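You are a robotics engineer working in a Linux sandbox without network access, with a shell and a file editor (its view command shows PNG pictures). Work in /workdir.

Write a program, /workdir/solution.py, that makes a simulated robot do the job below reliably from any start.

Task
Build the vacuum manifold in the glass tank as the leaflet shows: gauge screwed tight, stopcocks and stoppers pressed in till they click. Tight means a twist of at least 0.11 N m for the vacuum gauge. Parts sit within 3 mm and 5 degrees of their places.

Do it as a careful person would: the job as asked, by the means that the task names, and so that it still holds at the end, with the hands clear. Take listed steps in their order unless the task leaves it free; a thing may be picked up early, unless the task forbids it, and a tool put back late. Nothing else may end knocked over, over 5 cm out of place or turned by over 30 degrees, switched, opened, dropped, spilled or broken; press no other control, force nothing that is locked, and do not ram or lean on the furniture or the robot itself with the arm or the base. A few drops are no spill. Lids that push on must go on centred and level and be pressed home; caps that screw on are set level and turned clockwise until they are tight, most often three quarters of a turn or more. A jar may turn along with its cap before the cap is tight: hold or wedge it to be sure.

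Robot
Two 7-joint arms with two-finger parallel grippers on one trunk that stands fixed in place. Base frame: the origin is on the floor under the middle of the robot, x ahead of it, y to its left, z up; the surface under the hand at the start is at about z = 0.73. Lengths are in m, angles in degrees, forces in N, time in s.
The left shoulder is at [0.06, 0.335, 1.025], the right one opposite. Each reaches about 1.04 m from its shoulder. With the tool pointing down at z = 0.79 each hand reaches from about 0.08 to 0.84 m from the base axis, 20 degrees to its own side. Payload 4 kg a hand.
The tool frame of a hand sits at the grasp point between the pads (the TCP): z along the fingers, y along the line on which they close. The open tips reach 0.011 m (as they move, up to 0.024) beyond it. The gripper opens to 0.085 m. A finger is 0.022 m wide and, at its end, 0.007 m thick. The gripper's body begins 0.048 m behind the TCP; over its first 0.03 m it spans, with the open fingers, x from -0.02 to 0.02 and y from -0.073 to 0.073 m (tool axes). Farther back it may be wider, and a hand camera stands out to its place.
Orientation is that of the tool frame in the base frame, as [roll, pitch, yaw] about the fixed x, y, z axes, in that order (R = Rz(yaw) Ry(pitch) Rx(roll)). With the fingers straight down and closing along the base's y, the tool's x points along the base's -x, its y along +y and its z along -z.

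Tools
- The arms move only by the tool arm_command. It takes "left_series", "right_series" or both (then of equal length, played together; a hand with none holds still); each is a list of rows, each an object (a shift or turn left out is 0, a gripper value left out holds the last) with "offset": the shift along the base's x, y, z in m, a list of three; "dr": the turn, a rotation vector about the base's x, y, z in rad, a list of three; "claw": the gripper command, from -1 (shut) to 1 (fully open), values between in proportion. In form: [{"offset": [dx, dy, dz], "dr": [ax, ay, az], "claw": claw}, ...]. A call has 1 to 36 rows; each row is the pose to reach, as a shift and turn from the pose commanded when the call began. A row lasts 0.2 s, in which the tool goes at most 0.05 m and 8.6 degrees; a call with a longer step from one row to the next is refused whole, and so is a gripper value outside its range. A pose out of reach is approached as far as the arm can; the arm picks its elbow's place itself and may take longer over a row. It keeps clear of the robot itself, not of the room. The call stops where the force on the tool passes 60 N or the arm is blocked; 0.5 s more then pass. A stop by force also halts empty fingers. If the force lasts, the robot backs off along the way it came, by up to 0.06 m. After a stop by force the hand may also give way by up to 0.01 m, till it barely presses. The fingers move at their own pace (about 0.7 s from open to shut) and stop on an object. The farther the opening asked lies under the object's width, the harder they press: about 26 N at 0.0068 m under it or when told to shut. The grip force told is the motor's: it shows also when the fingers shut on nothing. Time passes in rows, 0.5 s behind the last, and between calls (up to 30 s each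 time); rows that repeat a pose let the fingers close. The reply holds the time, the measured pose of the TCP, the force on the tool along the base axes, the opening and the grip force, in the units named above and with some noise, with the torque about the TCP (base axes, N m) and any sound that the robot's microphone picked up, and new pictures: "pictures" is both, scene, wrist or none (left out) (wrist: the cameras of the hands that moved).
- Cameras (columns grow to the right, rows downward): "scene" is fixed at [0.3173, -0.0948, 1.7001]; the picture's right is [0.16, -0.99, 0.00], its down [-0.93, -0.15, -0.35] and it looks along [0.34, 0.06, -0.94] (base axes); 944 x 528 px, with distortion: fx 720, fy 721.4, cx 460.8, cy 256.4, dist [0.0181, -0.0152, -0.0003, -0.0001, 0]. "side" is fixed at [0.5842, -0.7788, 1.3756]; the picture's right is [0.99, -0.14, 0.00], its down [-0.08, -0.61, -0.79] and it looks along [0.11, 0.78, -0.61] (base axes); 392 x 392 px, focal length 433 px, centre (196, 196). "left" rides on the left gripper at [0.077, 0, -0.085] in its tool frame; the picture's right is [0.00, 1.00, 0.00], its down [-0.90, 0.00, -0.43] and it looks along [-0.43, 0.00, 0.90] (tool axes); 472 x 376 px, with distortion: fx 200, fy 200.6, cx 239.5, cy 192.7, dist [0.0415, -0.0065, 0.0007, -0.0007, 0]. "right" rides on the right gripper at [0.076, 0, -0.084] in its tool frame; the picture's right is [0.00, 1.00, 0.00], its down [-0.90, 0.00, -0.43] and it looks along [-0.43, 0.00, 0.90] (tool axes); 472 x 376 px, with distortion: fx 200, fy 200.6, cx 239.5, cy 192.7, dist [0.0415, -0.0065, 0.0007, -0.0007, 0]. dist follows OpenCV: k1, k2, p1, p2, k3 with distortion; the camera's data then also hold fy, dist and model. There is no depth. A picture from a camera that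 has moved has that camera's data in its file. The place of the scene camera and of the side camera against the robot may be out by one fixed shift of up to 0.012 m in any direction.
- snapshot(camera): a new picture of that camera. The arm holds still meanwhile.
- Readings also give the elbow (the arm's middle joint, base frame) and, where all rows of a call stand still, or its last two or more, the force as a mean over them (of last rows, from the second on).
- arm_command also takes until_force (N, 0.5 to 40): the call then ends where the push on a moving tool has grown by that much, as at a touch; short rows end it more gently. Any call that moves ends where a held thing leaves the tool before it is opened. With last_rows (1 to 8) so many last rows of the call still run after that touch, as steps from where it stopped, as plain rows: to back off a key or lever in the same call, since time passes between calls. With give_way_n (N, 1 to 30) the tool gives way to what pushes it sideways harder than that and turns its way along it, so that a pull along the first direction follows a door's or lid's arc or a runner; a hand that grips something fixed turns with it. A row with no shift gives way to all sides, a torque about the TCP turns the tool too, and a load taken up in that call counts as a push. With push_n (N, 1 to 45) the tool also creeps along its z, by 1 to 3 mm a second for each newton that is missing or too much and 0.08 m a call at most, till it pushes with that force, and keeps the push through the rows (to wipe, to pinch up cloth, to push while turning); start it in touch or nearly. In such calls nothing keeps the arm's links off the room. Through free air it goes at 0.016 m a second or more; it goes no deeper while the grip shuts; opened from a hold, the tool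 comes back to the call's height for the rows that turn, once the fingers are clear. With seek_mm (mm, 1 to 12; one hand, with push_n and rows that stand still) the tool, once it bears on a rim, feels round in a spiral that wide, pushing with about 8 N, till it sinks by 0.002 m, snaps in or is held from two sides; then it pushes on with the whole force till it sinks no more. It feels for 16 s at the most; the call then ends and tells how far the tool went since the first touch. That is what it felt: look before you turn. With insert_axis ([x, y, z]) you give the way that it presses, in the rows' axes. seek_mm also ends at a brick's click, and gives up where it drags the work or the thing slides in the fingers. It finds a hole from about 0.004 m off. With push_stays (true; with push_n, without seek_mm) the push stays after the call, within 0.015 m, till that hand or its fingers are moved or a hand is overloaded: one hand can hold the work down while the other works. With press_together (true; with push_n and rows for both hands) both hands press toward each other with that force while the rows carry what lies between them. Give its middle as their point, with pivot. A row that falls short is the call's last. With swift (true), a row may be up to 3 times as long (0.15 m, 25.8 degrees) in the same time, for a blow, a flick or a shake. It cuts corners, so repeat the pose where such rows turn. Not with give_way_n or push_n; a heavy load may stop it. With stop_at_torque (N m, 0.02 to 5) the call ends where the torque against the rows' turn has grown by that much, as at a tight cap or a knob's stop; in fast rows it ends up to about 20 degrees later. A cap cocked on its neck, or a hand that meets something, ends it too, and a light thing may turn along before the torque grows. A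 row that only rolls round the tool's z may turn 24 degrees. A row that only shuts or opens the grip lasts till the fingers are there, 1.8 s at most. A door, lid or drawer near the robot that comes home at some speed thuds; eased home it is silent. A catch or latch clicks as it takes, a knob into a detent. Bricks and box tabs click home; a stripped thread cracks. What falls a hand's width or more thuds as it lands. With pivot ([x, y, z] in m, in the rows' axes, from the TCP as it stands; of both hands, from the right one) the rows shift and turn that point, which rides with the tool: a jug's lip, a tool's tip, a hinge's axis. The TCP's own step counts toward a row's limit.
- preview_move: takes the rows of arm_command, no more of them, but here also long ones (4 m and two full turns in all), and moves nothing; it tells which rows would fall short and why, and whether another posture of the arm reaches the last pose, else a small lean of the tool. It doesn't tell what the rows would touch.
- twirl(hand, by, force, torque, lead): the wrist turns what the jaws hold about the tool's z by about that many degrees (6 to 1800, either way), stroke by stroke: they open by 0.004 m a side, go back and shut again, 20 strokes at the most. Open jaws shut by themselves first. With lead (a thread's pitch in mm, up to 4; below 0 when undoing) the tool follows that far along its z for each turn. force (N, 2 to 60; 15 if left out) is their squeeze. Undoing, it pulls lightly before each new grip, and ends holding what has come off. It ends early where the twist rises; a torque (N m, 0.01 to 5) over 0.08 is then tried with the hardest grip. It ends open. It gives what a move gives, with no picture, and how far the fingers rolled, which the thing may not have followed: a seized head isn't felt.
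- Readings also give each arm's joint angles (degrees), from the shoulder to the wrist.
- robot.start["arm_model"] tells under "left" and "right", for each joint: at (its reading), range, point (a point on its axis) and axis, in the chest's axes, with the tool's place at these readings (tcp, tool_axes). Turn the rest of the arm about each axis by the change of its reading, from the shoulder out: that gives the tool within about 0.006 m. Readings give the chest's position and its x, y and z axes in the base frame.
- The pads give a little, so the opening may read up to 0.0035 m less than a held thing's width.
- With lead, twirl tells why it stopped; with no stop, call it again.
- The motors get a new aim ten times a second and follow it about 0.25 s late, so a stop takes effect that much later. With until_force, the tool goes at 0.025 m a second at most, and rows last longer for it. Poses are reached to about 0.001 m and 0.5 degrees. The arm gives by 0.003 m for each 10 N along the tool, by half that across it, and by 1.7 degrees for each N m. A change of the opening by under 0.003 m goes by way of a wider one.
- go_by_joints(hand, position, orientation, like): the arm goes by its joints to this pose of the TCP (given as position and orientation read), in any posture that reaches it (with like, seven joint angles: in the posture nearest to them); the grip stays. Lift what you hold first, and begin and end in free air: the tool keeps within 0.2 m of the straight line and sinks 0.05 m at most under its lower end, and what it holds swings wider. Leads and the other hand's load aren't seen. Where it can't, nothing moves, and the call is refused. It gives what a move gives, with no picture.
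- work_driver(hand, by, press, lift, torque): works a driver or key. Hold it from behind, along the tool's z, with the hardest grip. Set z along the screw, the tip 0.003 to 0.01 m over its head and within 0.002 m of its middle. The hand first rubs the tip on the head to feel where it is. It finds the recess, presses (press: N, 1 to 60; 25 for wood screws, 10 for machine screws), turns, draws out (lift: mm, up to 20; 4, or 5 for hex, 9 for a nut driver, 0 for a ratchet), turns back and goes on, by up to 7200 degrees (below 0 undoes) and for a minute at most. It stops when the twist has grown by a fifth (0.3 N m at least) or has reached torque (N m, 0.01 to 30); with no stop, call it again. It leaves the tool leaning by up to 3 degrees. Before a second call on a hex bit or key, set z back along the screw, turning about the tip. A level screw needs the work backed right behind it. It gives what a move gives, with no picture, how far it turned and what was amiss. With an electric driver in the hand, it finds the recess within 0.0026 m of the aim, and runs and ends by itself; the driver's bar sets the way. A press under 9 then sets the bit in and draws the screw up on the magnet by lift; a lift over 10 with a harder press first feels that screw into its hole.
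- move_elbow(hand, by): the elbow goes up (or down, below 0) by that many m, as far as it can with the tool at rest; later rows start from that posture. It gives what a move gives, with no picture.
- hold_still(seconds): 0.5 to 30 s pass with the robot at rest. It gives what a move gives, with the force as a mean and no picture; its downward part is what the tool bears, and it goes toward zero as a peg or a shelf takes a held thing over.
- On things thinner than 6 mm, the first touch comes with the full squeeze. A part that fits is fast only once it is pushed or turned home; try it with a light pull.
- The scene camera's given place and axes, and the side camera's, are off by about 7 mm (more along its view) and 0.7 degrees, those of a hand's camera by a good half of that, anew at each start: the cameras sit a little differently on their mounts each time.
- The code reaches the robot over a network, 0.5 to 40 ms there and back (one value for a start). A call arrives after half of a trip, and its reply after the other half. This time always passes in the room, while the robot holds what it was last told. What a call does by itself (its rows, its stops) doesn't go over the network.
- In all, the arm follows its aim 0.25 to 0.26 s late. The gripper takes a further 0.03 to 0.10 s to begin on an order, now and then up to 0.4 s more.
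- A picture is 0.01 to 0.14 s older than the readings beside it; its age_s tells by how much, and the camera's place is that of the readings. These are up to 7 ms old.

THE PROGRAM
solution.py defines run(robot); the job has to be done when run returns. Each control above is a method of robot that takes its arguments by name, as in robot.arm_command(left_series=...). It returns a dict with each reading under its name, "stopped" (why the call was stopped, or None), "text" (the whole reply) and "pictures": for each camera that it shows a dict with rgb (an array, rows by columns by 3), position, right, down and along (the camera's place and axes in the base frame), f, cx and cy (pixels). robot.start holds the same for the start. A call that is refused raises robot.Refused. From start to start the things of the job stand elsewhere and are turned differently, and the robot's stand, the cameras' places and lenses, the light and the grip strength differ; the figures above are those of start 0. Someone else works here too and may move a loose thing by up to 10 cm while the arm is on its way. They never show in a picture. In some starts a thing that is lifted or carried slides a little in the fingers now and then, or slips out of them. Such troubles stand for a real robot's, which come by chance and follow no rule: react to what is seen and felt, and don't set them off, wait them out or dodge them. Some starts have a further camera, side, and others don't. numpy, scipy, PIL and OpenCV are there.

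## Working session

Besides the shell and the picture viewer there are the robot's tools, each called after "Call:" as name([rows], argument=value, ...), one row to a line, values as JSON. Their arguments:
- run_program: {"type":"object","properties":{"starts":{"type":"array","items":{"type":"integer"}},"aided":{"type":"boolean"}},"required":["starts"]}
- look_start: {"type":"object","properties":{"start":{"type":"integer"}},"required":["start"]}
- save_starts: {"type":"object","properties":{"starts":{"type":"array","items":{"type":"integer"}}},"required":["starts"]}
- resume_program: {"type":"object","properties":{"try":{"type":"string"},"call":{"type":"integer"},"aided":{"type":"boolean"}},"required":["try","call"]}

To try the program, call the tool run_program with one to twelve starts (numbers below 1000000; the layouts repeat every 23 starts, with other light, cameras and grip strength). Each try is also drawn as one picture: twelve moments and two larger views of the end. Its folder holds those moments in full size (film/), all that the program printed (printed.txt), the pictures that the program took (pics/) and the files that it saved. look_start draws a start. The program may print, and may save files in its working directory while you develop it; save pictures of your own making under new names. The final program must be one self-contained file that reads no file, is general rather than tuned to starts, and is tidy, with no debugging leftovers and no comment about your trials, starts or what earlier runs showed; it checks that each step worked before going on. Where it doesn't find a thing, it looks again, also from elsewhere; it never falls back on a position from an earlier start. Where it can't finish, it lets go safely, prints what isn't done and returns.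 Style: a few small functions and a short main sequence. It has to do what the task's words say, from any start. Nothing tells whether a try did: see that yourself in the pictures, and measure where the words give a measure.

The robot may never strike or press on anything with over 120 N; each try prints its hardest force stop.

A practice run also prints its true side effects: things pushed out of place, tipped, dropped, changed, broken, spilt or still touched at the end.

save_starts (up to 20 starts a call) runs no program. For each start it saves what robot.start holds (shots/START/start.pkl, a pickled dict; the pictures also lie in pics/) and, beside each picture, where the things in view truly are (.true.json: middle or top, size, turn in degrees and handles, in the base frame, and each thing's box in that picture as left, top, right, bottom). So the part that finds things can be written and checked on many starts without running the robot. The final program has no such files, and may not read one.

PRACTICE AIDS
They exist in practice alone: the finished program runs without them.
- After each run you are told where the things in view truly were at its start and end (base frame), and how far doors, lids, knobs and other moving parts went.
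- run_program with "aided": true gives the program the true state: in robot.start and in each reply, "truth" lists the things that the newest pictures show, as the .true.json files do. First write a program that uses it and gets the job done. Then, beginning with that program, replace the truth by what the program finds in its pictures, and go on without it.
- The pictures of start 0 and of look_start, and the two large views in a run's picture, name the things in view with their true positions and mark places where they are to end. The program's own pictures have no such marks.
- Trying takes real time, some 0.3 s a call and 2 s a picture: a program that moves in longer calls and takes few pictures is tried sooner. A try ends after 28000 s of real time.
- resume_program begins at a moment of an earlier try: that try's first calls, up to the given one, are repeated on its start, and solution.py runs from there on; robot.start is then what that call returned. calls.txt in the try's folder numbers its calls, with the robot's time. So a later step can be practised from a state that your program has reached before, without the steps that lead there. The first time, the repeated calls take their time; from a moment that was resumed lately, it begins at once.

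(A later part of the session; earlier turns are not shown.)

```bash
cd /workdir; cat src/j_job.py; cat src/i_act.py
```

```text
# ---------------------------------------------------------------- the job

def leaflet_seats(tank):
    """The seats of all parts, in the leaflet's order."""
    rack = Seat('rack', tank, frame(Z * 12), 84)
    tubes = [Seat('tube', rack, frame((x, 0, 4)), 42, 11) for x in sorted(PORTS, key=abs, reverse=True)]
    gasket = Seat('gasket', tank, frame(Z * 90), 6, 6)
    cover = Seat('cover', gasket, frame(Z * 6), 5)
    stopcocks = [Seat('stopcock', cover, frame((x, 0, 9)), 9) for x in PORTS]
    cartridges = [Seat(colour, cover, frame((x, 0, 32)), 10) for colour, x in zip(CARTRIDGES, PORTS)]
    stoppers = [Seat('stopper', below, frame(Z * 63), 7) for below in cartridges]
    return [rack, *tubes, gasket, cover, Seat('gauge', cover, frame(Z * 13), 5), *stopcocks, *cartridges, *stoppers]


def feasible(bench, thing, move):
    arm, start = move.arm, thing.pose @ move.grasp
    end, relief = shifted(move.seat.goal, Z * move.seat.drop) @ move.spin @ move.grasp, bench.relief(arm)
    bench.park(*[other for other in bench.arms if other is not arm])
    return arm.manages(np.r_[arm.route(start, relief), arm.route(end, relief, start)])


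def best_move(bench, things, seat, later=(), direct=True):
    """One of the things and the first move that takes it toward the seat, or to a rest if direct is false."""
    planners = [Planner(bench, thing, later) for thing in things]
    for detours in (0, 1, 2, 3)[not direct:1 + 3 * things[0].shape.small]:
        options = [(planner.thing, move) for planner in planners for move in
                   itertools.islice(planner.moves(seat, detours, direct) if detours < 3 else planner.pinches(), 5)]
        for thing, move in sorted(options, key=lambda option: option[1].cost):
            if (move.cost < 12 + 12 * detours or detours > 1 or not thing.shape.small) and feasible(bench, thing, move):
                log('MOVE', thing.kind, thing.middle, round(tilt(thing.pose)), move.arm.hand + 'PINCH%d' % move.width * (detours == 3), round(move.cost, 1), 'lean', round(180 - tilt(move.grasp)), 'open', move.opening, move.release, 'to', 'seat' if move.seat is seat else (move.seat.base and move.seat.base.kind, move.seat.goal[:3, 3], round(tilt(move.seat.goal))))
                return thing, move
    return things[0], None


def verify(bench, seats, views):
    """The parts in these seats as they are seen. One that does not show there is looked for elsewhere."""
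    def amiss(seat):
        return not (seen[seat].score > 0.35 and norm(gap(seat.goal, seen[seat].pose)[0]) < 3)

    seen = {seat: bench.refit(seat.thing, views) for seat in seats}
    for seat in seats:
        if amiss(seat) or not seen[seat].exact:
            shape = seat.thing.shape
            points = shape.skin[shape.colours == 'red'][::2] * [1, 1.1, 1] if seat.kind == 'stopcock' else shape.edges[::6, 0] + Z
            views = bench.look_over(apply(seat.goal, points), 1.5, 170, views=views)
            seen[seat] = bench.refit(seat.thing, views)
        log('   placed', seat.kind, round(seen[seat].score, 2), seen[seat].exact, *gap(seat.goal, seen[seat].pose), tdiff(seen[seat]))
        if amiss(seat) and seen[seat].score < 0.45:
            part = seat.thing
            if seen[seat].score < 0.2:
                seat.vacate()
            bench.look_for([part])
            if seat.thing:
                print(f'Not sure: a {seat.kind} does not show clearly in its place, nor anywhere else.')
    return list(seen.values())


def make_sure(bench, move, clicks):
    """See that the part just fitted sits right and that nothing has popped out; else press or turn it again."""
    arm, seat, part = move.arm, move.seat, move.seat.thing
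    for allowed in (2.5, 2.5, 3.5, 4, 4.5):
        seen, = verify(bench, [seat], [arm.view()])
        askew = part.kind == 'stopcock' and seen.exact and norm(gap(seen.pose, seat.goal)[1]) > allowed
        if not seat.thing or not askew and arm.clicks >= clicks:
            return
        part.pose = seen.pose
        others = itertools.islice(Planner(bench, part).moves(seat, 0), 8 * (part.kind == 'stopcock'))
        same = move._replace(grasp=move.spin @ move.grasp, opening=move.release)
        reseat(bench, next((other for other in others if other.arm is arm and feasible(bench, part, other)), same), clicks)
    print(f'Not done: a {part.kind} is not squarely clicked in.')


def carry(bench, thing, move):
    """Take the thing to the move's seat; if it will not go in, put it back."""
    arm, seat = move.arm, move.seat
    take(bench, thing, move)
    origin, clicks = Seat(thing.kind, None, thing.pose, sunk(thing, bench.things), final=False), arm.clicks
    arm.rise(origin.depth + 20)
    for attempt in range(4 if seat.base else 1):
        try:
            place(bench, move)
            break
        except Trouble as trouble:
            log('TROUBLE', trouble)
            if not arm.load:
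                raise
            bench.look_for(trouble.doubted or [bench.the('tank') if seat.final else seat.footing] * (attempt == 1))
    else:
        bench.blocked.append(seat.goal[:3, 3])
        place(bench, move._replace(seat=origin, spin=frame(), release=move.opening))
        raise Trouble(f'the {thing.kind} did not go in', thing)
    bench.confirmed.clear()
    if seat.final and seat.kind != 'tube':
        make_sure(bench, move, clicks + (seat.kind in CLICKS))
    elif not seat.final and (tilt(seat.goal) > 1 or not bench.refit(thing, [arm.view()]).score > 0.5):
        bench.inspect(thing)


def set_aside(bench, thing, seats):
    """Move a small part to where it is in nobody's way and can be fetched in its turn."""
    seat = next(seat for seat in seats if seat.kind == thing.kind and not seat.thing)
    later = [Thing(s.kind, s.goal) for s in seats[:seats.index(seat)] if not s.thing]
    same = sorted((t for t in bench.loose() if t.kind == thing.kind), key=lambda t: norm(t.middle - thing.middle))
    thing, move = best_move(bench, same[:1], seat, later, False) if same else (thing, None)
    if not move:
        raise Trouble(f'there is no way to move the {thing.kind} aside', thing)
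    carry(bench, thing, move)


def hemmed_in(bench, thing, seats):
    """Whether the part will be much harder to grip in its turn, with the manifold half built, than it is now."""
    last = max(i for i, seat in enumerate(seats) if seat.kind == thing.kind)
    earlier = [Thing(seat.kind, seat.goal) for seat in seats[:last]]
    gone = {t.kind for t in earlier} - {thing.kind}
    planner = Planner(bench, thing)
    then = Relief([t for t in planner.others if t.kind not in gone] + earlier, bench.wall)
    return np.min(planner.own + planner.table(thing.pose, then)) > np.clip(planner.pickups.min() + 2, 5.5, 20)


def overhanging(bench, thing):
    """The small parts that reach over a large one."""
    inner = apply(thing.pose, thing.shape.skin - thing.shape.normals * 1.5)
    return [other for other in bench.loose() if other is not thing and other.shape.small and not thing.shape.small
            and norm(other.middle - thing.middle) < 130 and Relief([other], 0).depth(inner, 0) > 0]


def neighbours(bench, thing):
    """The small parts round a thing, the nearest first."""
    away = {other: KDTree(thing.skin).query(other.middle)[0] for other in bench.loose()
            if other is not thing and other.shape.small and other.kind != 'tube'}
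    return sorted((other for other in away if away[other] < 70), key=away.get)


def advance(bench, seat, seats):
    """Make one move toward filling the seat."""
    things = [thing for thing in bench.loose() if thing.kind == seat.kind]
    if not things:
        raise Trouble(f'no {seat.kind} was found')
    obstacles = overhanging(bench, things[0])
    thing, move = (things[0], None) if obstacles else best_move(bench, things, seat)
    if move:
        return carry(bench, thing, move)
    for other in obstacles or neighbours(bench, thing):
        return set_aside(bench, other, seats)
    raise Trouble(f'there is no way to take the {seat.kind} to its place', thing)


def fill(bench, seat, seats):
    if seat.kind == 'gauge':
        bench.look_for()
    for _ in range(8):
        if not seat.thing:
            advance(bench, seat, seats)
    if not seat.thing:
        raise Trouble(f'the {seat.kind} did not reach its place')
    if seat.kind == 'gauge' and not seat.done:
        screw_in(bench, seat.thing)
        seat.offset = shifted(seat.offset, -Z * THREAD)
        seat.thing.pose = seat.goal
    seat.done = True


def persist(bench, step, *arguments, tries=6):
    """Try a step till it works, looking after each trouble for what may have moved."""
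    trouble = None
    for _ in range(tries):
        try:
            if trouble:
                bench.look_for(trouble.doubted)
            return step(bench, *arguments)
        except Trouble as error:
            trouble = error
            log('TROUBLE', trouble)
            free_hands(bench)
    raise trouble


def free_hands(bench):
    """Set down gently whatever a hand still holds."""
    for arm in bench.arms:
        if arm.load and arm.load.seat:
            let_go(arm, arm.opening + 15, 45)
        elif arm.load:
            with contextlib.suppress(Trouble):
                spot = next(Planner(bench, arm.load).free_spots(1), arm.load.middle)
                bench.travel(arm, shifted(arm.pose, spot - arm.load.middle + Z * 100))
                arm.unload()


def clear_the_way(bench, seats):
    """Set aside the small parts that the growing manifold would hem in, the easiest first."""
    parts = [thing for thing in bench.loose() if thing.shape.small and thing.kind != 'tube' and hemmed_in(bench, thing, seats)]
    for thing in sorted(parts, key=lambda part: Planner(bench, part).pickups.min()):
        with contextlib.suppress(Trouble):
            persist(bench, set_aside, thing, seats, tries=3)


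def last_look(bench, seats):
    tops = [seat for seat in seats if seat.kind == 'stopper' and seat.thing]
    verify(bench, tops, bench.look_over(np.concatenate([seat.thing.skin[::9] + Z for seat in tops]), 1, 200))


def assemble(bench, seats):
    """Fill the seats in their order, look over the finished manifold, and fit again what has come off."""
    for _ in range(3):
        for seat in seats:
            if not (seat.thing and seat.done):
                persist(bench, fill, seat, seats)
        persist(bench, last_look, seats, tries=2)
        if all(seat.thing for seat in seats):
            return
    raise Trouble('a stopper did not stay in')


def run(robot):
    bench, seats = Bench(robot), []
    try:
        persist(bench, Bench.survey, tries=2)
        if not bench.the('tank'):
            raise Trouble('the tank was not found')
        seats = leaflet_seats(bench.the('tank'))
        clear_the_way(bench, seats)
        assemble(bench, seats)
    except (Trouble, robot.Refused) as trouble:
        free_hands(bench)
        print(f'Not finished: {trouble}. Not done:', ', '.join(s.kind for s in seats if not (s.thing and s.done)) or 'all')
    for arm in bench.arms:
        bench.park(arm)


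# ---------------------------------------------------------------- picking and placing

DOWNWARD, WARY = {'insert_axis': [0, 0, -1]}, {'until_force': 7}
PRESS = {'rack': 3, 'gasket': 5, 'cover': 8, 'gauge': 4}
LEEWAY = {'gasket': 1.7, 'cover': 1.2, 'gauge': 2.5, 'tube': 5, 'rack': 9, 'cartridge': 3.5}
CLICKS = ('stopcock', 'stopper')
EDGING = [(-2.5, -1.5, 2.5, 3, 6), (-2.5, -1.5, -3, 3, 6), (1.5, -1.5, -3, 3, 6), (1.5, -1.5, -3, 0, 6),
          (1.5, 1.5, -3, 0, 6), (1.5, 1.5, -3.5, 0, 0), (0.5, 0.5, -5, 0, 0)]
CROSS = np.array([0 * X, X, -X, 0 * X, Y, -Y, 0 * X])
DAB, THREAD, TIGHT = np.array([3, -4]), 3, 0.22


def hover(bench, arm, focus, where, height, opening=None):
    """Come down to this height over where(), a pose that follows the thing in focus, and look at it."""
    def tips():
        return apply(where(), Z * 20)

    tall = max([OVERHEAD] + [t.skin[:, 2].max() for t in bench.others(arm.load)[1:]
                             if norm((t.middle - tips())[:2]) < 120 + t.shape.radius])
    outline = apply(where(), arm.outline())
    safe = max(tall + 12 - outline[:, 2].min(), min(Relief(bench.things[:1], bench.beside).depth(outline, 0), 250))
    bench.travel(arm, arm.shaft(where(), 0, max(safe, height))[-1], opening)
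    bench.check(arm, tips(), focus)
    if safe > height + 15:
        arm.go(arm.shaft(where(), safe, height), 20, **WARY)
        bench.check(arm, tips(), focus)


def grip(move, thing):
    """Shut the fingers on the thing, which thereby comes to their middle and squares up with them."""
    arm = move.arm
    arm.grip(0)
    if not GRIPS[thing.kind].width - 4.5 < arm.opening < move.width + 2:
        let_go(arm, move.opening, 30)
        raise Trouble(f'the fingers did not shut on the {thing.kind} as they should', thing)
    shift, turning = gap(frame(), inv(thing.pose @ move.grasp) @ arm.pose)
    arm.load, arm.hold = thing, inv(move.grasp @ frame(shift * [1, 0, 1], turn(turning * Y)))


def let_go(arm, opening, rise):
    """Open the fingers, less far if they meet something, and draw the hand up."""
    arm.load = None
    arm.grip(opening)
    if arm.opening < opening - 1.5:
        arm.grip(arm.opening - 2)
    arm.rise(rise)


def landmark(bench, thing):
    """What best shows where a thing is, and the thing's pose on that: for a glass tube it is its stand."""
    stand = bench.the('tube stand')
    for home in homes(stand, 'tube') if stand and thing.kind == 'tube' else ():
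        if norm(apply(stand.pose @ home, thing.shape.middle) - thing.middle) < 7:
            return stand, frame(home[:3, 3], stand.pose[:3, :3].T @ thing.pose[:3, :3])
    return thing, frame()


def take(bench, thing, move):
    """Come down on the thing and grip it."""
    arm, planned = move.arm, thing.pose
    focus, offset = landmark(bench, thing)
    clear = thing.skin[:, 2].max() - apply(thing.pose @ move.grasp, hand_shape(round(move.opening)).skin)[:, 2].min()
    hover(bench, arm, focus, lambda: focus.pose @ offset @ move.grasp, clear + 15, move.opening)
    thing.pose = focus.pose @ offset
    if norm(gap(planned, thing.pose)[0]) > 5 or norm(gap(planned, thing.pose)[1]) > 20:
        raise Trouble(f'the {thing.kind} stands a little otherwise than planned for')
    tool = thing.pose @ move.grasp
    arm.go(arm.shaft(tool, arm.pose[2, 3] - tool[2, 3], clear + 3), 12)
    arm.settle(shifted(tool, Z * (clear + 3)), 1)
    if arm.follow([tool], 4, until_force=4) and arm.pose[2, 3] > tool[2, 3] + 2:
        arm.rise(clear + 10)
        raise Trouble(f'the fingers met something on their way to the {thing.kind}', thing)
    arm.settle(tool)
    grip(move, thing)


def sound_out(arm, seat, spin):
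    """Touch the cover beside the seat with the load's foot, which tells how far the load has slid in the fingers."""
    tool = seat.goal @ frame([0, 9, seat.depth - 0.5]) @ spin @ inv(arm.hold)
    arm.go([shifted(tool, Z * 7)], 8, **WARY)
    if arm.follow([shifted(tool, -Z * 4)], 1, until_force=2.5):
        log('   sounded', round((arm.pose - tool)[2, 3], 1))
        arm.hold = shifted(arm.hold, arm.pose[2, :3] * (tool - arm.pose)[2, 3])
    arm.rise(4)


def shorten_grip(move):
    """Rest the gasket askew on the tank's rim and grip it anew with the very tips, which then clear the rim."""
    arm, gasket = move.arm, move.arm.load
    rest = move.seat.goal @ frame(Z * move.seat.depth, turn(Z * 12)) @ move.spin
    above, below = shifted(rest @ inv(arm.hold), np.outer((6, -6), Z))
    arm.go([above], 8, **WARY)
    arm.follow([below], 1, until_force=2.5)
    arm.load, gasket.pose = None, shifted(rest, (arm.pose - above)[:3, 3] * [1, 1, 0])
    arm.grip(move.width + 10)
    tool = shifted(arm.pose, Z * (rest[2, 3] + 6.5 - apply(arm.pose, hand_shape(move.width).skin)[:, 2].min()))
    arm.go([tool], 3)
    arm.settle(tool)
    grip(move._replace(grasp=inv(gasket.pose) @ tool), gasket)
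    arm.rise(5)


def dab_in(arm, seat, spin):
    """Get the foot of a small part into the seat: bring it down lightly where the hole is likeliest, till it sinks."""
    spots = lattice(spread(-3, 3, 0.25), spread(-3, 3, 0.25), [0])
    odds = np.exp(-1.5 * norm(spots))
    for attempt in range(12):
        above, below = seat.goal @ frame(spots[np.argmax(odds)] + np.outer(seat.depth + DAB, Z)) @ spin @ inv(arm.hold)
        arm.go([above], 8, **({} if attempt else WARY))
        arm.settle(above, 0.5)
        arm.follow([below], 1, until_force=2.5)
        foot = local(seat.goal, arm.load.pose[:3, 3]) - Z * seat.depth
        log('   dab', attempt, foot, gap(seat.goal @ spin, arm.load.pose)[1])
        if foot[2] < -2:
            return True
        odds *= 1 - (0.8 if foot[2] > -1 else 0.3) * np.exp(-(norm((spots - foot)[:, :2]) / 0.9) ** 2)
    return False


def edge_in(arm, seat, spin):
    """Get the foot of a long part into the seat, one end first and then one side; else the other way round."""
    skin = arm.load.shape.skin
    corner = skin[skin[:, 2] < 0.1].max(0)
    way = np.array([frame(corner + [x, y, seat.depth + z], turn([-roll, pitch, 0])) @ frame(-corner)
                    for x, y, z, pitch, roll in EDGING])
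    ways = [seat.goal @ flip @ way @ flip @ spin @ inv(arm.hold) for flip in (frame(), frame(axes=turn(Z * 180)))]
    for first, *rest in sorted(ways, key=lambda poses: max(arm.strain(poses).max(), 0.7)):
        arm.go([first], 8, **WARY)
        arm.settle(first, 1)
        arm.follow(rest, 1, until_force=15)
        log('   edge', local(seat.goal, arm.load.pose[:3, 3]) - Z * seat.depth, gap(seat.goal @ spin, arm.load.pose)[1])
        if local(seat.goal, arm.load.pose[:3, 3])[2] < seat.depth - 2:
            return True
    return False


def press(arm, force):
    arm.command([arm.pose] * 6, push_n=force, give_way_n=1, **DOWNWARD)


def press_to_click(arm, clicks):
    """Press till so many things in all have clicked in; on a cartridge only lightly, or its stopcock pops out."""
    for force in (4, 7, 12) if arm.load.kind == 'stopcock' else (3,):
        if arm.clicks < clicks:
            press(arm, force)


def lower(arm, seat, spin):
    """Lower the load into the seat and press it home. Returns how much is left to go."""
    tool, clicks = seat.goal @ spin @ inv(arm.hold), arm.clicks + (seat.final and seat.kind in CLICKS)
    drop = seat.drop * (seat.kind != 'gasket')

    def left():
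        return arm.pose[2, 3] - tool[2, 3]

    if not seat.depth:
        arm.settle(shifted(tool, Z * 2.5))
    if not seat.depth or (dab_in if arm.load.shape.small else edge_in)(arm, seat, spin):
        line = shifted(arm.pose, -Z * left()) if arm.load.shape.small else tool
        for _ in range(5):
            before = left()
            for height, step in (drop + 4, 5), (drop or (-2 if seat.depth else -8), 1.2):
                if left() > height + step:
                    arm.follow([shifted(line, Z * height)], step, until_force=2.5 if arm.load.shape.small else 4)
            if seat.final and seat.kind in PRESS:
                press(arm, PRESS[seat.kind])
            if left() < drop + 2 or left() > before - 2:
                break
        press_to_click(arm, clicks)
    for reach in (2, 3.5) * (seat.final and seat.kind in ('gasket', 'cover')):
        if left() > 0.7:
            arm.command(paced(shifted(arm.pose, CROSS @ seat.goal[:3, :3].T * reach), reach / 3), push_n=3, **DOWNWARD)
            press(arm, PRESS[seat.kind])
    return left() - drop


def best_outlook(arm, pose, base):
    """The shift of the hand that lets its camera see most of the base, past the load."""
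    shifts = np.concatenate([heading(np.arange(0, 360, 30)) * far for far in (60, 100)])
    points = apply(base.pose, base.shape.edges[:, 0])

    def seen(tool):
        camera = tool @ arm.camera.on_hand
        clear = ~hidden(camera[:3, 3], points, [Thing(arm.load.kind, tool @ arm.hold)])
        return np.mean(arm.camera.sees(arm.camera.pixels(points, camera)) * clear) - ramp(arm.strain(tool), 0.7, 1)

    return max(shifts, key=lambda shift: seen(shifted(pose, shift)) - norm(shift) / 500)


def place(bench, move):
    """Put the load in the move's seat and let go of it."""
    arm, seat, thing, base = move.arm, move.seat, move.arm.load, move.seat.footing

    def tool():
        return seat.goal @ move.spin @ inv(arm.hold)

    aside = best_outlook(arm, shifted(tool(), Z * (seat.depth + 30)), base) if base and not thing.shape.small else 0 * Z
    hover(bench, arm, base, lambda: shifted(tool(), aside), seat.depth + 30)
    arm.go([shifted(tool(), Z * max(arm.pose[2, 3] - tool()[2, 3], seat.depth + 10)), shifted(tool(), Z * (seat.depth + 6))], 15, **WARY)
    if seat.final and seat.kind == 'gauge':
        sound_out(arm, seat, move.spin)
    if seat.final and seat.kind == 'gasket':
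        shorten_grip(move)
    log('   aim', thing.kind, seat.goal[:3, 3], arm.clicks)
    clicks, left = arm.clicks, lower(arm, seat, move.spin)
    log('   left', round(left, 1), 'off', (arm.pose - tool())[:2, 3], arm.clicks)
    if arm.clicks <= clicks and (seat.final and seat.kind == 'stopcock' or left > (LEEWAY.get(family(thing.kind), 2) if seat.depth else 8)):
        arm.rise(seat.depth + 10 - min(left, seat.depth), 4)
        raise Trouble(f'the {thing.kind} did not go in')
    thing.pose = shifted(seat.goal @ move.spin, (arm.pose - tool())[:3, 3] * [1, 1, 0] * (not base))
    if seat.final:
        seat.thing, thing.seat, thing.pose = thing, seat, seat.goal
    let_go(arm, move.release, seat.drop + 45)


def reseat(bench, move, clicks):
    """Grip a fitted part again, turn it to where it belongs and press till all that popped out has clicked in."""
    arm, part = move.arm, move.seat.thing
    take(bench, part, move)
    if part.kind == 'stopcock':
        arm.follow([turned(arm.pose, 1.1 * gap(part.pose, move.seat.goal)[1], part.pose[:3, 3])] * 2)
    if arm.clicks < clicks:
        arm.follow([shifted(arm.pose, -Z * 2)], 1, until_force=2)
    press_to_click(arm, clicks)
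    part.pose = move.seat.goal
    let_go(arm, move.release, 45)


def strokes(bench, gauge):
    """The arm and the poses of its hand, round the gauge clockwise, that make the longest stroke."""
    relief, best = Relief(bench.others(gauge), bench.wall), (0, None, None)
    for arm, lean in itertools.product(bench.arms, (0, 8, -8, 16, -16, 25, -25)):
        tool = frame(Z * 32, turn(Y * lean) @ DOWN) @ frame(Z * (7 - fingertip(38)))
        poses = frame(gauge.pose[:3, 3], turn(np.outer(np.arange(0, -720, -7.5), Z))) @ tool
        free = (arm.strain(shifted(poses, Z * 10)) < 0.8) & (relief.crowding(apply(poses, hand_shape(54).skin)) < 2)
        runs, count = ndimage.label(free)
        for run in (poses[runs == i + 1] for i in range(count)):
            best = max(best, (len(run) - abs(lean) / 2 - 4 * arm.parked, arm, run), key=lambda option: option[0])
    return best[1:]


def creep(arm, poses, axis):
    """Turn on in small steps; returns whether the twist about the upright axis came up to TIGHT."""
    def twist():
        return arm.torque[2] + np.cross(arm.pose[:3, 3] - axis, arm.force)[2] / 1000

    rest = twist()
    for pose in paced(poses, 10, 4):
        arm.command([frame([*pose[:2, 3], arm.pose[2, 3]], pose[:3, :3])] * 3, push_n=5, **DOWNWARD)
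        log('   twist', round(twist() - rest, 2))
        if twist() - rest > TIGHT:
            return True
    return False


def screw_in(bench, gauge):
    """Turn the gauge clockwise in strokes till the twist rises, and then slowly till it is tight."""
    arm, poses = strokes(bench, gauge)
    log('   stroke', arm.hand, len(poses), tilt(poses[0]))
    around, snug = inv(gauge.pose) @ poses, False
    hover(bench, arm, gauge.base, lambda: gauge.pose @ around[0], 30, 54)
    poses = gauge.pose @ around
    for _ in range(30):
        arm.go([poses[0]], 8)
        arm.settle(poses[0])
        arm.grip(0)
        if abs(arm.opening - GRIPS['gauge'].width) > 3:
            let_go(arm, 54, 40)
            raise Trouble('the fingers did not shut on the gauge as they should', bench.the('tank'))
        if snug and creep(arm, poses[:8], gauge.middle):
            return let_go(arm, 54, 40)
        snug = not snug and arm.follow(shifted(poses, Z * (arm.pose - poses[0])[2, 3]), push_n=5, stop_at_torque=0.15, **DOWNWARD)
        arm.grip(54)
        arm.go(poses[np.argmin(norm(gap(poses, arm.pose)[1]))::-1])
    raise Trouble('the gauge did not get tight')
```

```bash
cd /workdir; cat src/f_arm.py src/g_look.py
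```

```text
# ---------------------------------------------------------------- moving an arm

UPPER_ARM, FOREARM, WRIST, REACH = 421, 314.5, 310, 718
PARKING, PARKED_JOINTS = (390, 570, 1005), (-25, 16, 0, 95, 0, 68)
DOWN = np.diag([-1, 1, -1])


class Trouble(Exception):
    """A step did not work, and these things may no longer be where they were."""

    def __init__(self, message, *doubted):
        super().__init__(message)
        self.doubted = doubted


def attitude(spin, lean):
    """The tool's axes: fingers down, spun about the vertical, then leaning by a level vector of degrees."""
    return turn(np.cross(lean, Z)) @ turn(np.multiply.outer(spin, Z)) @ DOWN


def paced(poses, step, angle=8):
    """Poses along the way through these, at most a step and an angle apart; the first is left out."""
    shift, turning = gap(poses[:-1], poses[1:])
    times = np.r_[0, np.cumsum(np.maximum(norm(shift) / step, norm(turning) / angle) + 1e-6)]
    ticks = spread(0, times[-1], 1)[1:]
    return frame(np.transpose([np.interp(ticks, times, poses[:, i, 3]) for i in range(3)]),
                 Slerp(times, Rotation.from_matrix(poses[:, :3, :3]))(ticks).as_matrix())


class Arm:
    def __init__(self, robot, hand):
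        self.robot, self.hand, self.side = robot, hand, HANDS[hand]
        self.shoulder = np.array(robot.start['chest position']) * 1000 + [60, 335 * self.side, 0]
        self.camera, self.tone, self.load, self.hold, self.parked, self.clicks = None, None, None, None, False, 0
        self.read(robot.start)
        self.socket = inv(self.pose) @ camera_pose(robot.start['pictures'][hand])

    def read(self, reply):
        """Take in a reply. The load, if there is one, moves with the hand, as hold tells."""
        place, angles, opening, self.force, self.torque, self.joints = (
            np.array(reply[f'{self.hand}_{name}'])
            for name in ('position', 'orientation', 'grip_width', 'ft_force', 'wrist_torque', 'joint angles'))
        self.pose = frame(place * 1000, Rotation.from_euler('xyz', angles, degrees=True).as_matrix())
        self.opening, self.stopped = opening * 1000, reply['stopped']
        heard = ' '.join(re.findall(r'heard:.*', reply['text']))
        self.clicks += heard.count('snap') - heard.count('pop')
        if self.load:
            self.load.pose = self.pose @ self.hold

    def picture(self):
        picture = self.robot.snapshot(camera=self.hand)['pictures'][self.hand]
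        mount = self.camera.mount if self.camera else np.zeros(6)
        return View(self.hand, picture, self.pose, self.opening, self.socket, mount)

    def view(self):
        view = self.picture()
        classify(view, self.tone)
        return view

    def watch_load(self, view):
        """Follow the load if it has slid or tipped in the fingers."""
        held, views = Thing(self.load.kind, self.hold), [view.in_hand()]
        pads, up, long = Z * (fingertip(self.opening) - 6), self.pose[2, :3], not held.shape.small
        spin = self.hold[:3, 2] * (5 if held.kind == 'stopcock' else 0.2 * long)
        tight, loose = (motions([X * (0.3 + long), Y * 0.15, up * slide], [Y, spin]) for slide in (0.3, 1.5))
        seen = kept = best_fit(held, [(self.hold, tight)], views, [], pads)
        follow_lever(kept, views, [], tight, pads)
        if kept.score < 0.5:
            drops = (0, 3, -3, 6, -6, 9) if abs(unit(held.middle - views[0].eye) @ up) < 0.9 or long else (0,)
            slid = best_fit(held, [(shifted(turned(self.hold, Y * tip, pads), -up * drop), loose) for drop, tip in
                                   lattice(drops, (0, -5, 5, -10, 10, -17, 17, -25, 25))], views, [], pads)
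            follow_lever(slid, views, [], tight, pads)
            seen = slid if slid.score > max(kept.score + 0.25, 0.55) else kept
        log('   hold', held.kind, round(kept.score, 2), *(['slid', round(slid.score, 2), round(norm(slid.skin - held.skin).max(), 1), 'TAKEN' * (seen is slid)] if kept.score < 0.5 else []), 'change', *gap(self.hold, seen.pose), 'was', tdiff(self.load), 'is', tdiff(Thing(held.kind, self.pose @ seen.pose)))
        if seen.score > 0.35 and (seen is not kept or held.kind not in ('tube', 'rack')):
            self.hold, self.load.pose = seen.pose, self.pose @ seen.pose

    def body(self):
        return Thing('hand', self.pose, hand_shape(round(self.opening)))

    def outline(self):
        """Points on the hand and its load, in the tool's frame."""
        skin = hand_shape(round(self.opening)).skin
        return np.r_[skin, apply(self.hold, self.load.shape.skin[::3])] if self.load else skin

    def posture(self, poses, about=160):
        """The way from shoulder to wrist, the lean, and the twist of the wrist away from the arm's bearing."""
        span = poses[..., :3, 3] - WRIST * poses[..., :3, 2] - self.shoulder
        lean = unit(poses[..., :3, 2] * [1, 1, 0]) * (180 - tilt(poses))[..., None]
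        spin = np.degrees(np.arctan2(-poses[..., 1, 0] - poses[..., 0, 1], poses[..., 1, 1] - poses[..., 0, 0]))
        return span, lean, (self.side * (spin - bearing(span)) - about + 180) % 360 + about - 180

    def stance(self, place, lean, twist):
        span = place - WRIST * attitude(0, lean)[..., 2] - self.shoulder
        return frame(place, attitude(bearing(span) + self.side * twist, lean))

    def strain(self, poses):
        """How near the poses are to the arm's limits: 0 is easy, beyond 1 is out of reach."""
        span, _, twist = self.posture(poses)
        far, along = norm(span), poses[..., :3, 2]
        slope = np.arcsin(span[..., 2] / far) - np.arccos(np.clip(
            (far ** 2 + FOREARM ** 2 - UPPER_ARM ** 2) / (2 * far * FOREARM), -1, 1))
        bend = np.degrees(slope - np.arctan2(along[..., 2], np.sum(along * heading(bearing(span)), -1)))
        return np.max([0 * far, 1 + (far - REACH) / 60, (400 - far) / 80, (bend - 97) / 13, (30 - bend) / 20,
                       (np.abs(twist - 160) - 125) / 25, (-self.side * span[..., 1] - 400) / 130], 0)

    def drawn_in(self, poses, least):
        """The poses moved toward the shoulder by so much, or by more where they are out of reach."""
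        span = self.posture(poses)[0]
        excess = norm(span[:, :2]) - np.sqrt(np.maximum(REACH ** 2 - span[:, 2] ** 2, 300 ** 2))
        return shifted(poses, -heading(bearing(span)) * np.maximum(excess, least)[:, None])

    def shaft(self, pose, start, end):
        """Poses straight above this one from one height to another, drawn in where they are out of reach."""
        return self.drawn_in(shifted(pose, np.outer(spread(start, end, 15), Z)), 0)

    def route(self, goal, relief, start=None):
        """Poses that lead the hand and its load up, over all that is in the way, and down to the goal."""
        ends, outline = np.array([self.pose if start is None else start, goal]), self.outline()
        about = np.clip(165 - self.joints[6], 90, 250) if start is None else 160
        span, lean, twist = self.posture(ends, np.array([about, 160]))
        spin = bearing(span) + self.side * twist
        effort = max(norm(gap(*ends)[0]) / 15, (np.ptp(spin) + norm(lean[1] - lean[0])) / 6, 1)
        shares = np.c_[spread(1, 0, 1 / effort), spread(0, 1, 1 / effort)]
        poses = frame(shares @ ends[:, :3, 3], attitude(shares @ spin, shares @ lean))
        for _ in range(15):
            rise = np.maximum(relief.depth(apply(poses, outline)) + 15, 0)
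            heights = poses[:, 2, 3] + ndimage.maximum_filter1d(rise * (rise < 380), 3)
            poses[:, 2, 3] = np.minimum(np.maximum.accumulate(heights), np.maximum.accumulate(heights[::-1])[::-1])
            poses = self.drawn_in(poses, 15 * ndimage.maximum_filter1d(rise >= 380, 5))
            if rise.max() < 1:
                break
        up, down = poses[[0, -1], 2, 3] - ends[:, 2, 3]
        return np.concatenate([self.shaft(ends[0], 0, up)[1:], poses, self.shaft(goal, down, 0)[:-1], [goal]])

    def rows(self, poses):
        rows, last = [], 0 * Z
        for shift, turning in zip(*gap(self.pose, np.array(poses))):
            last = min(turning, turning - 360 * unit(turning), key=lambda option: norm(option - last))
            rows.append({'offset': list(shift / 1000), 'dr': list(np.radians(last))})
        return rows

    def manages(self, poses):
        """Whether the arm can go through these poses from where it is."""
        some = poses[np.unique(np.int_(np.linspace(0, len(poses) - 1, 36)))]
        try:
            return 'every row is in reach' in self.robot.preview_move(**{f'{self.hand}_series': self.rows(some)})['text']
        except self.robot.Refused:
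            return False

    def command(self, poses, opening=None, **options):
        rows = self.rows(poses)
        if opening is not None:
            rows[0]['claw'] = opening / 42.5 - 1
        self.parked = False
        try:
            reply = self.robot.arm_command(**{f'{self.hand}_series': rows}, **options)
        except self.robot.Refused as reason:
            raise Trouble(f'a move was refused ({reason})') from reason
        self.read(reply)
        if 'out of reach' in reply['text'] and norm(np.array(gap(self.pose, poses[-1]))).max() > 4:
            self.stopped = 'out of reach'
        if self.load and self.opening < GRIPS[self.load.kind].width - 6:
            lost, self.load = self.load, None
            if self.opening > 3:
                self.unload()
            raise Trouble(f'the {lost.kind} slipped in the fingers', lost)

    def follow(self, poses, step=40, opening=None, **options):
        """Go through the poses; returns whether something stopped the hand."""
        rows = paced(np.array([self.pose, *poses]), step)
        for part in batches(np.r_[rows, rows[-1:]], 33):
            self.command([*paced(np.array([self.pose, part[0]]), 48, 8.5), *part[1:]], opening, **options)
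            if self.stopped:
                return True
        return False

    def go(self, poses, step=40, opening=None, **options):
        if self.follow(poses, step, opening, **options):
            raise Trouble(f'the {self.hand} hand was stopped on its way')

    def rise(self, height, step=12):
        self.go(self.shaft(self.pose, 0, height)[1:], step)

    def unload(self):
        """Lower what the fingers hold till it touches something, and let go of it."""
        self.load = None
        self.follow([shifted(self.pose, Z * min(TABLE + 27 - self.pose[2, 3], 0))], 4, until_force=3)
        self.grip(min(self.opening + 20, 85))
        self.rise(60)

    def awkward(self):
        """Whether the arm has wound itself into a posture near the ends of its joints."""
        return self.joints[1] < -5 or np.any(np.abs(self.joints[:6]) > (110, 110, 100, 140, 100, 112))

    def tidy_posture(self):
        """Bring the elbow and wrist of a parked arm back to their usual posture."""
        if np.abs(self.joints[1:6] - PARKED_JOINTS[1:]).max() > 50:
            angles = Rotation.from_matrix(self.pose[:3, :3]).as_euler('xyz', degrees=True)
            with contextlib.suppress(self.robot.Refused):
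                self.read(self.robot.go_by_joints(hand=self.hand, position=list(self.pose[:3, 3] / 1000),
                                                  orientation=list(angles), like=[*PARKED_JOINTS, self.joints[6]]))

    def settle(self, pose, within=0.6, tries=3):
        """Take out the error that a move has left."""
        for _ in range(tries):
            shift, turning = gap(self.pose, pose)
            if norm(shift[:2]) < within and abs(shift[2]) < 1.2 and norm(turning) < 0.5 or norm(self.force) > 7:
                break
            self.go([pose], 10)

    def grip(self, opening):
        self.command([self.pose], opening)

# ---------------------------------------------------------------- looking round

OUTLOOKS = [((480, 230, 950), (0, 0, 0), 30), ((560, 40, 930), (20, 0, 0), 45), ((590, 100, 945), (22, -12, 0), 120),
            ((610, 50, 945), (36, 0, 0), 215), ((520, 130, 930), (10, 0, 0), 215), ((560, 100, 940), (20, 15, 0), 290)]
PARTS = ['tank', 'rack', 'gasket', 'cover', 'tube stand', 'parts stand', 'gauge', *CARTRIDGES,
         *['tube', 'stopcock', 'stopper'] * 4]
OVERHEAD = TABLE + 85


class Bench:
    """The two arms, and the things known on the table in front of them, the leaflet first."""

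    def __init__(self, robot):
        self.arms = [Arm(robot, hand) for hand in HANDS]
        self.things, self.confirmed, self.blocked, self.wall, self.beside = [], set(), [], TABLE, TABLE

    def the(self, kind):
        return next((thing for thing in self.things if thing.kind == kind), None)

    def loose(self):
        return [thing for thing in self.things[1:] if not thing.base and all(arm.load is not thing for arm in self.arms)]

    def others(self, *things):
        return [thing for thing in self.things if thing not in things]

    def riders(self, thing):
        """The parts that have been fitted to a thing, and those fitted to them."""
        return [rider for part in self.things if part.base is thing for rider in (part, *self.riders(part))]

    def move(self, thing, pose):
        thing.pose = pose
        for rider in self.riders(thing):
            rider.pose = rider.seat.goal

    def missing(self):
        return list((Counter(PARTS) - Counter(thing.kind for thing in self.things)).elements())

    def relief(self, arm, floor=OVERHEAD):
        """What this arm has to pass over, with room for unknown things up to the floor."""
        hands = [other.body() for other in self.arms if other is not arm]
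        return Relief(self.others(arm.load) + hands, np.maximum(self.beside, floor))

    def travel(self, arm, goal, opening=None):
        """Take the hand to the goal; the other hand makes way."""
        self.park(*[other for other in self.arms if other is not arm])
        if arm.awkward():
            self.park(arm)
        arm.go(arm.route(goal, self.relief(arm)), opening=opening)

    def park(self, arm):
        if not arm.parked:
            goal = arm.stance(np.multiply(PARKING, (1, arm.side, 1)), 0 * Z, np.clip(165 - arm.joints[6], 60, 200))
            arm.follow(arm.route(goal, self.relief(arm)))
            arm.tidy_posture()
            arm.parked = True

    def first_look(self):
        """Views of the table from a few fixed, high poses; they tell how the cameras sit and where the leaflet is."""
        views = []
        for arm in self.arms:
            for place, lean, twist in OUTLOOKS:
                mirror = np.array([1, arm.side, 1])
                self.travel(arm, arm.stance(place * mirror, lean * mirror, twist))
                views.append(arm.picture())
            arm.camera, arm.tone = views[-1], usual_table_tone(views[-len(OUTLOOKS):])
            for view in views[-len(OUTLOOKS):]:
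                classify(view, arm.tone)
        self.things = [find_leaflet(views, calibrate(views))]
        self.wall, self.beside = surroundings(self.things[0])
        return views

    def viewpoints(self, arm, aims, distance, relief):
        """Poses of the hand, clear of everything, from which its camera has one of the aims in the middle."""
        leans = np.r_[[(0, 0)], lattice((22, 45), (-70, -35, 0, 35, 70))]
        aim, lean, twist = lattice(range(len(aims)), range(len(leans)), (30, 80, 130, 180, 230, 290)).T
        lean = heading(bearing(aims[aim] - arm.shoulder) + leans[lean, 1]) * leans[lean, :1]
        sight = apply(arm.camera.on_hand, np.array([0, -0.2, 0.98]) * distance)
        poses = arm.stance(aims[aim], lean, twist) @ frame(-sight)
        rise = relief.depth(apply(poses, arm.outline()[::2])) + 15
        poses = shifted(poses, Z * np.maximum(rise, 0)[:, None])
        return poses[(arm.strain(poses) < 1) & (rise < 120)]

    def next_view(self, arms, points, need, earlier, distance, floor):
        """The arm and the pose whose view best adds to what the earlier ones show of the points."""
        some = np.random.default_rng(len(earlier)).choice(len(points), 10, p=need ** 2 / np.sum(need ** 2))
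        aims = np.r_[[need @ points / need.sum()], points[some] if np.ptp(points, axis=0).max() > distance else points[:0]]
        eyes, options = np.array([view.eye for view in earlier] + [1e4 * Z]), []
        for arm in arms:
            poses = self.viewpoints(arm, aims, distance, self.relief(arm, floor))
            cameras = poses @ arm.camera.on_hand
            fresh = ramp(norm(cameras[:, None, :3, 3] - eyes).min(1), 0, distance / 2)
            shift, turning = gap(arm.pose, poses) if len(poses) else (poses[:, 0], poses[:, 0])
            ease = 1 / (1 + norm(shift) / 2000 + norm(turning) / 700 + arm.strain(poses) / 10 + arm.parked / 4)
            gains = np.minimum(arm.camera.worth(points, distance, cameras) * fresh[:, None], need) * ease[:, None]
            blocks = self.things + [other.body() for other in self.arms if other is not arm and not other.parked]
            options += [(gains[i, ~hidden(cameras[i, :3, 3], points, blocks)].sum(), arm, poses[i])
                        for i in np.argsort(-gains.sum(1))[:30]]
        for gain, arm, pose in sorted(options, key=lambda option: -option[0])[:8]:
            if gain > 0.02 * len(points) and arm.manages(arm.route(pose, self.relief(arm))):
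                return arm, pose
        return None, None

    def look_over(self, points, want, distance, floor=OVERHEAD, views=()):
        """Add views, from about this distance, till each point has been seen from as many sides as wanted."""
        views, arms = list(views), [arm for arm in self.arms if not arm.load]
        for arm in self.arms:
            if arm.load:
                self.park(arm)
        for _ in range(24):
            seen = sum(view.worth(points, distance) * ~hidden(view.eye, points, self.things) for view in views)
            need = np.clip(want - seen + np.zeros(len(points)), 0, 1)
            arm, pose = self.next_view(arms, points, need, views, distance, floor) if need.mean() > 0.03 else (None, None)
            if not arm:
                break
            self.travel(arm, pose)
            views.append(arm.view())
        return views

    def find(self, views, points, small, doubted=()):
        """Find the doubted things and the missing ones, either the small or the large, round the points."""
        stale = [thing for thing in doubted if thing.shape.small == small]
        wanted = [kind for kind in self.missing() if SHAPES[kind].small == small] + [thing.kind for thing in stale]
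        known = self.others(*[t for thing in doubted if thing.shape.small >= small for t in (thing, *self.riders(thing))])
        for new in Search(views, points, known).find(wanted) if wanted else ():
            old = min((t for t in stale if t.kind == new.kind), key=lambda t: norm(t.middle - new.middle), default=None)
            if new.kind == 'tank' and (new.pose[:3, 0] @ old.pose[:3, 0] < 0 if old else faces_back(new, views)):
                new.pose = new.pose @ frame(axes=turn(Z * 180))
            log('   found', new.kind, new.middle, round(tilt(new.pose)), round(new.score, 2), old and gap(old.pose, new.pose)[0], tdiff(new))
            if old:
                stale.remove(old)
                self.update(old, new)
            else:
                self.things.append(new)
        self.things = self.others(*[thing for thing in stale if not (thing.seat or self.riders(thing))])

    def update(self, thing, seen):
        """Take in where a thing has been found. A fitted part counts as loose again if it is clearly elsewhere."""
        moved = norm(thing.middle - seen.middle)
        if moved < 3:
            self.confirmed.add(thing)
        if thing.seat and moved > 8 and seen.score > 0.6:
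            thing.seat.vacate()
        if not thing.seat:
            thing.score, thing.inspected = seen.score, thing.inspected and moved < 3
            self.move(thing, seen.pose)

    def search(self, points, doubted, want, distance):
        """Look over the points afresh and find there the doubted things and whatever else is missing."""
        views = self.look_over(points, want, distance)
        for small in (False, True) if views else ():
            self.find(views, points, small, doubted)

    def inspect(self, thing):
        """Look at a thing from nearby and settle anew what it is and how it lies."""
        self.search(thing.skin[::len(thing.skin) // 40] + Z, [thing], 1.3 if thing.shape.small else 0.8, 180)
        thing.inspected = True

    def inspect_doubtful(self):
        for thing in self.loose():
            if not thing.inspected and thing.kind != 'tube' and (thing.score < 0.55 or tilt(thing.pose) > 3):
                self.inspect(thing)

    def company(self, thing):
        """The thing and all that may have moved with it: the stand that it is in, and the parts on or near either."""
        stands = [t for t in self.things if t.kind in STANDS and support(thing.middle + Z * 100, [t]) > TABLE]
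        return list({thing, *stands, *[t for t in self.loose() for large in (thing, *stands)
                                       if t.shape.small and norm(t.middle - large.middle) < large.shape.radius]})

    def look_for(self, doubted=()):
        """Find things that are no longer where they were, and any other that is missing."""
        for thing in doubted:
            if thing in self.things:
                around = thing.middle * [1, 1, 0] + lattice(spread(-110, 110, 20), spread(-110, 110, 20), [TABLE + 20])
                self.search(around, self.company(thing), 1.7, 220)
        self.inspect_doubtful()
        for distance in (260, 190):
            if self.missing():
                self.search(table_points(self.things[0], 30), [t for t in self.loose() if t.score < 0.5], 2, distance)
                self.inspect_doubtful()

    def survey(self):
        views = self.first_look()
        points = table_points(self.things[0], 30)
        views = self.look_over(points, 3, 300, OVERHEAD + 35, views)
        for small in (False, True):
            self.find(views, points, small)
            refine(views, [thing for thing in self.loose() if thing.score > 0.5])
        log('mounts', *[arm.camera.mount for arm in self.arms])
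        self.look_for()

    def showing(self, thing, views):
        points, others = apply(thing.pose, thing.shape.edges[::3, 0]), self.others(thing)
        return [view for view in views if view.shows(points, others).mean() > 0.4]

    def refit(self, thing, views):
        """The thing where the views show it, with how clearly they do; not a number if they cannot tell."""
        seen, views = Thing(thing.kind, thing.pose), self.showing(thing, views)
        seen.score = np.nan
        if views:
            starts = [(shifted(thing.pose, way), slack_of(thing)) for way in (0 * Z, *3.5 * heading(np.arange(0, 360, 60)))]
            seen = best_fit(thing, starts, views, self.others(thing))
        follow_lever(seen, views, self.others(thing), slack_of(seen))
        return seen

    def check(self, arm, place, focus):
        """Take a picture, refit the load and the thing in focus to it, and see that the things round the place
        are still there."""
        view, doubted = arm.view(), []
        if arm.load:
            arm.watch_load(view)
        for thing in self.things[1:]:
            near = thing in self.loose() and thing.kind != 'tube' and norm((thing.middle - place)[:2]) < 110 + thing.shape.radius
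            if thing is focus or near:
                seen = self.refit(thing, [view])
                if thing is focus or seen.score < 0.4: log('   seen', '*' * (thing is focus), thing.kind, round(seen.score, 2), 'was', round(thing.score, 2), gap(thing.pose, seen.pose)[0], round(gap(thing.pose, seen.pose)[1][2], 1), tdiff(seen))
                jump = norm(seen.skin - thing.skin).max() * bool(arm.load)
                if seen.score < (0.2 if thing is not focus else 0.65 if jump > 3.5 else 0.35):
                    doubted += [self.the('tank') if thing.base else thing] * (thing not in self.confirmed)
                    self.confirmed |= {thing} if thing.base else set()
                elif thing is focus and seen.score > 0.75 * (1.5 < jump <= 3.5):
                    self.move(thing, seen.pose)
        if doubted:
            raise Trouble(f'the {doubted[0].kind} was not where it had been', *doubted)
```

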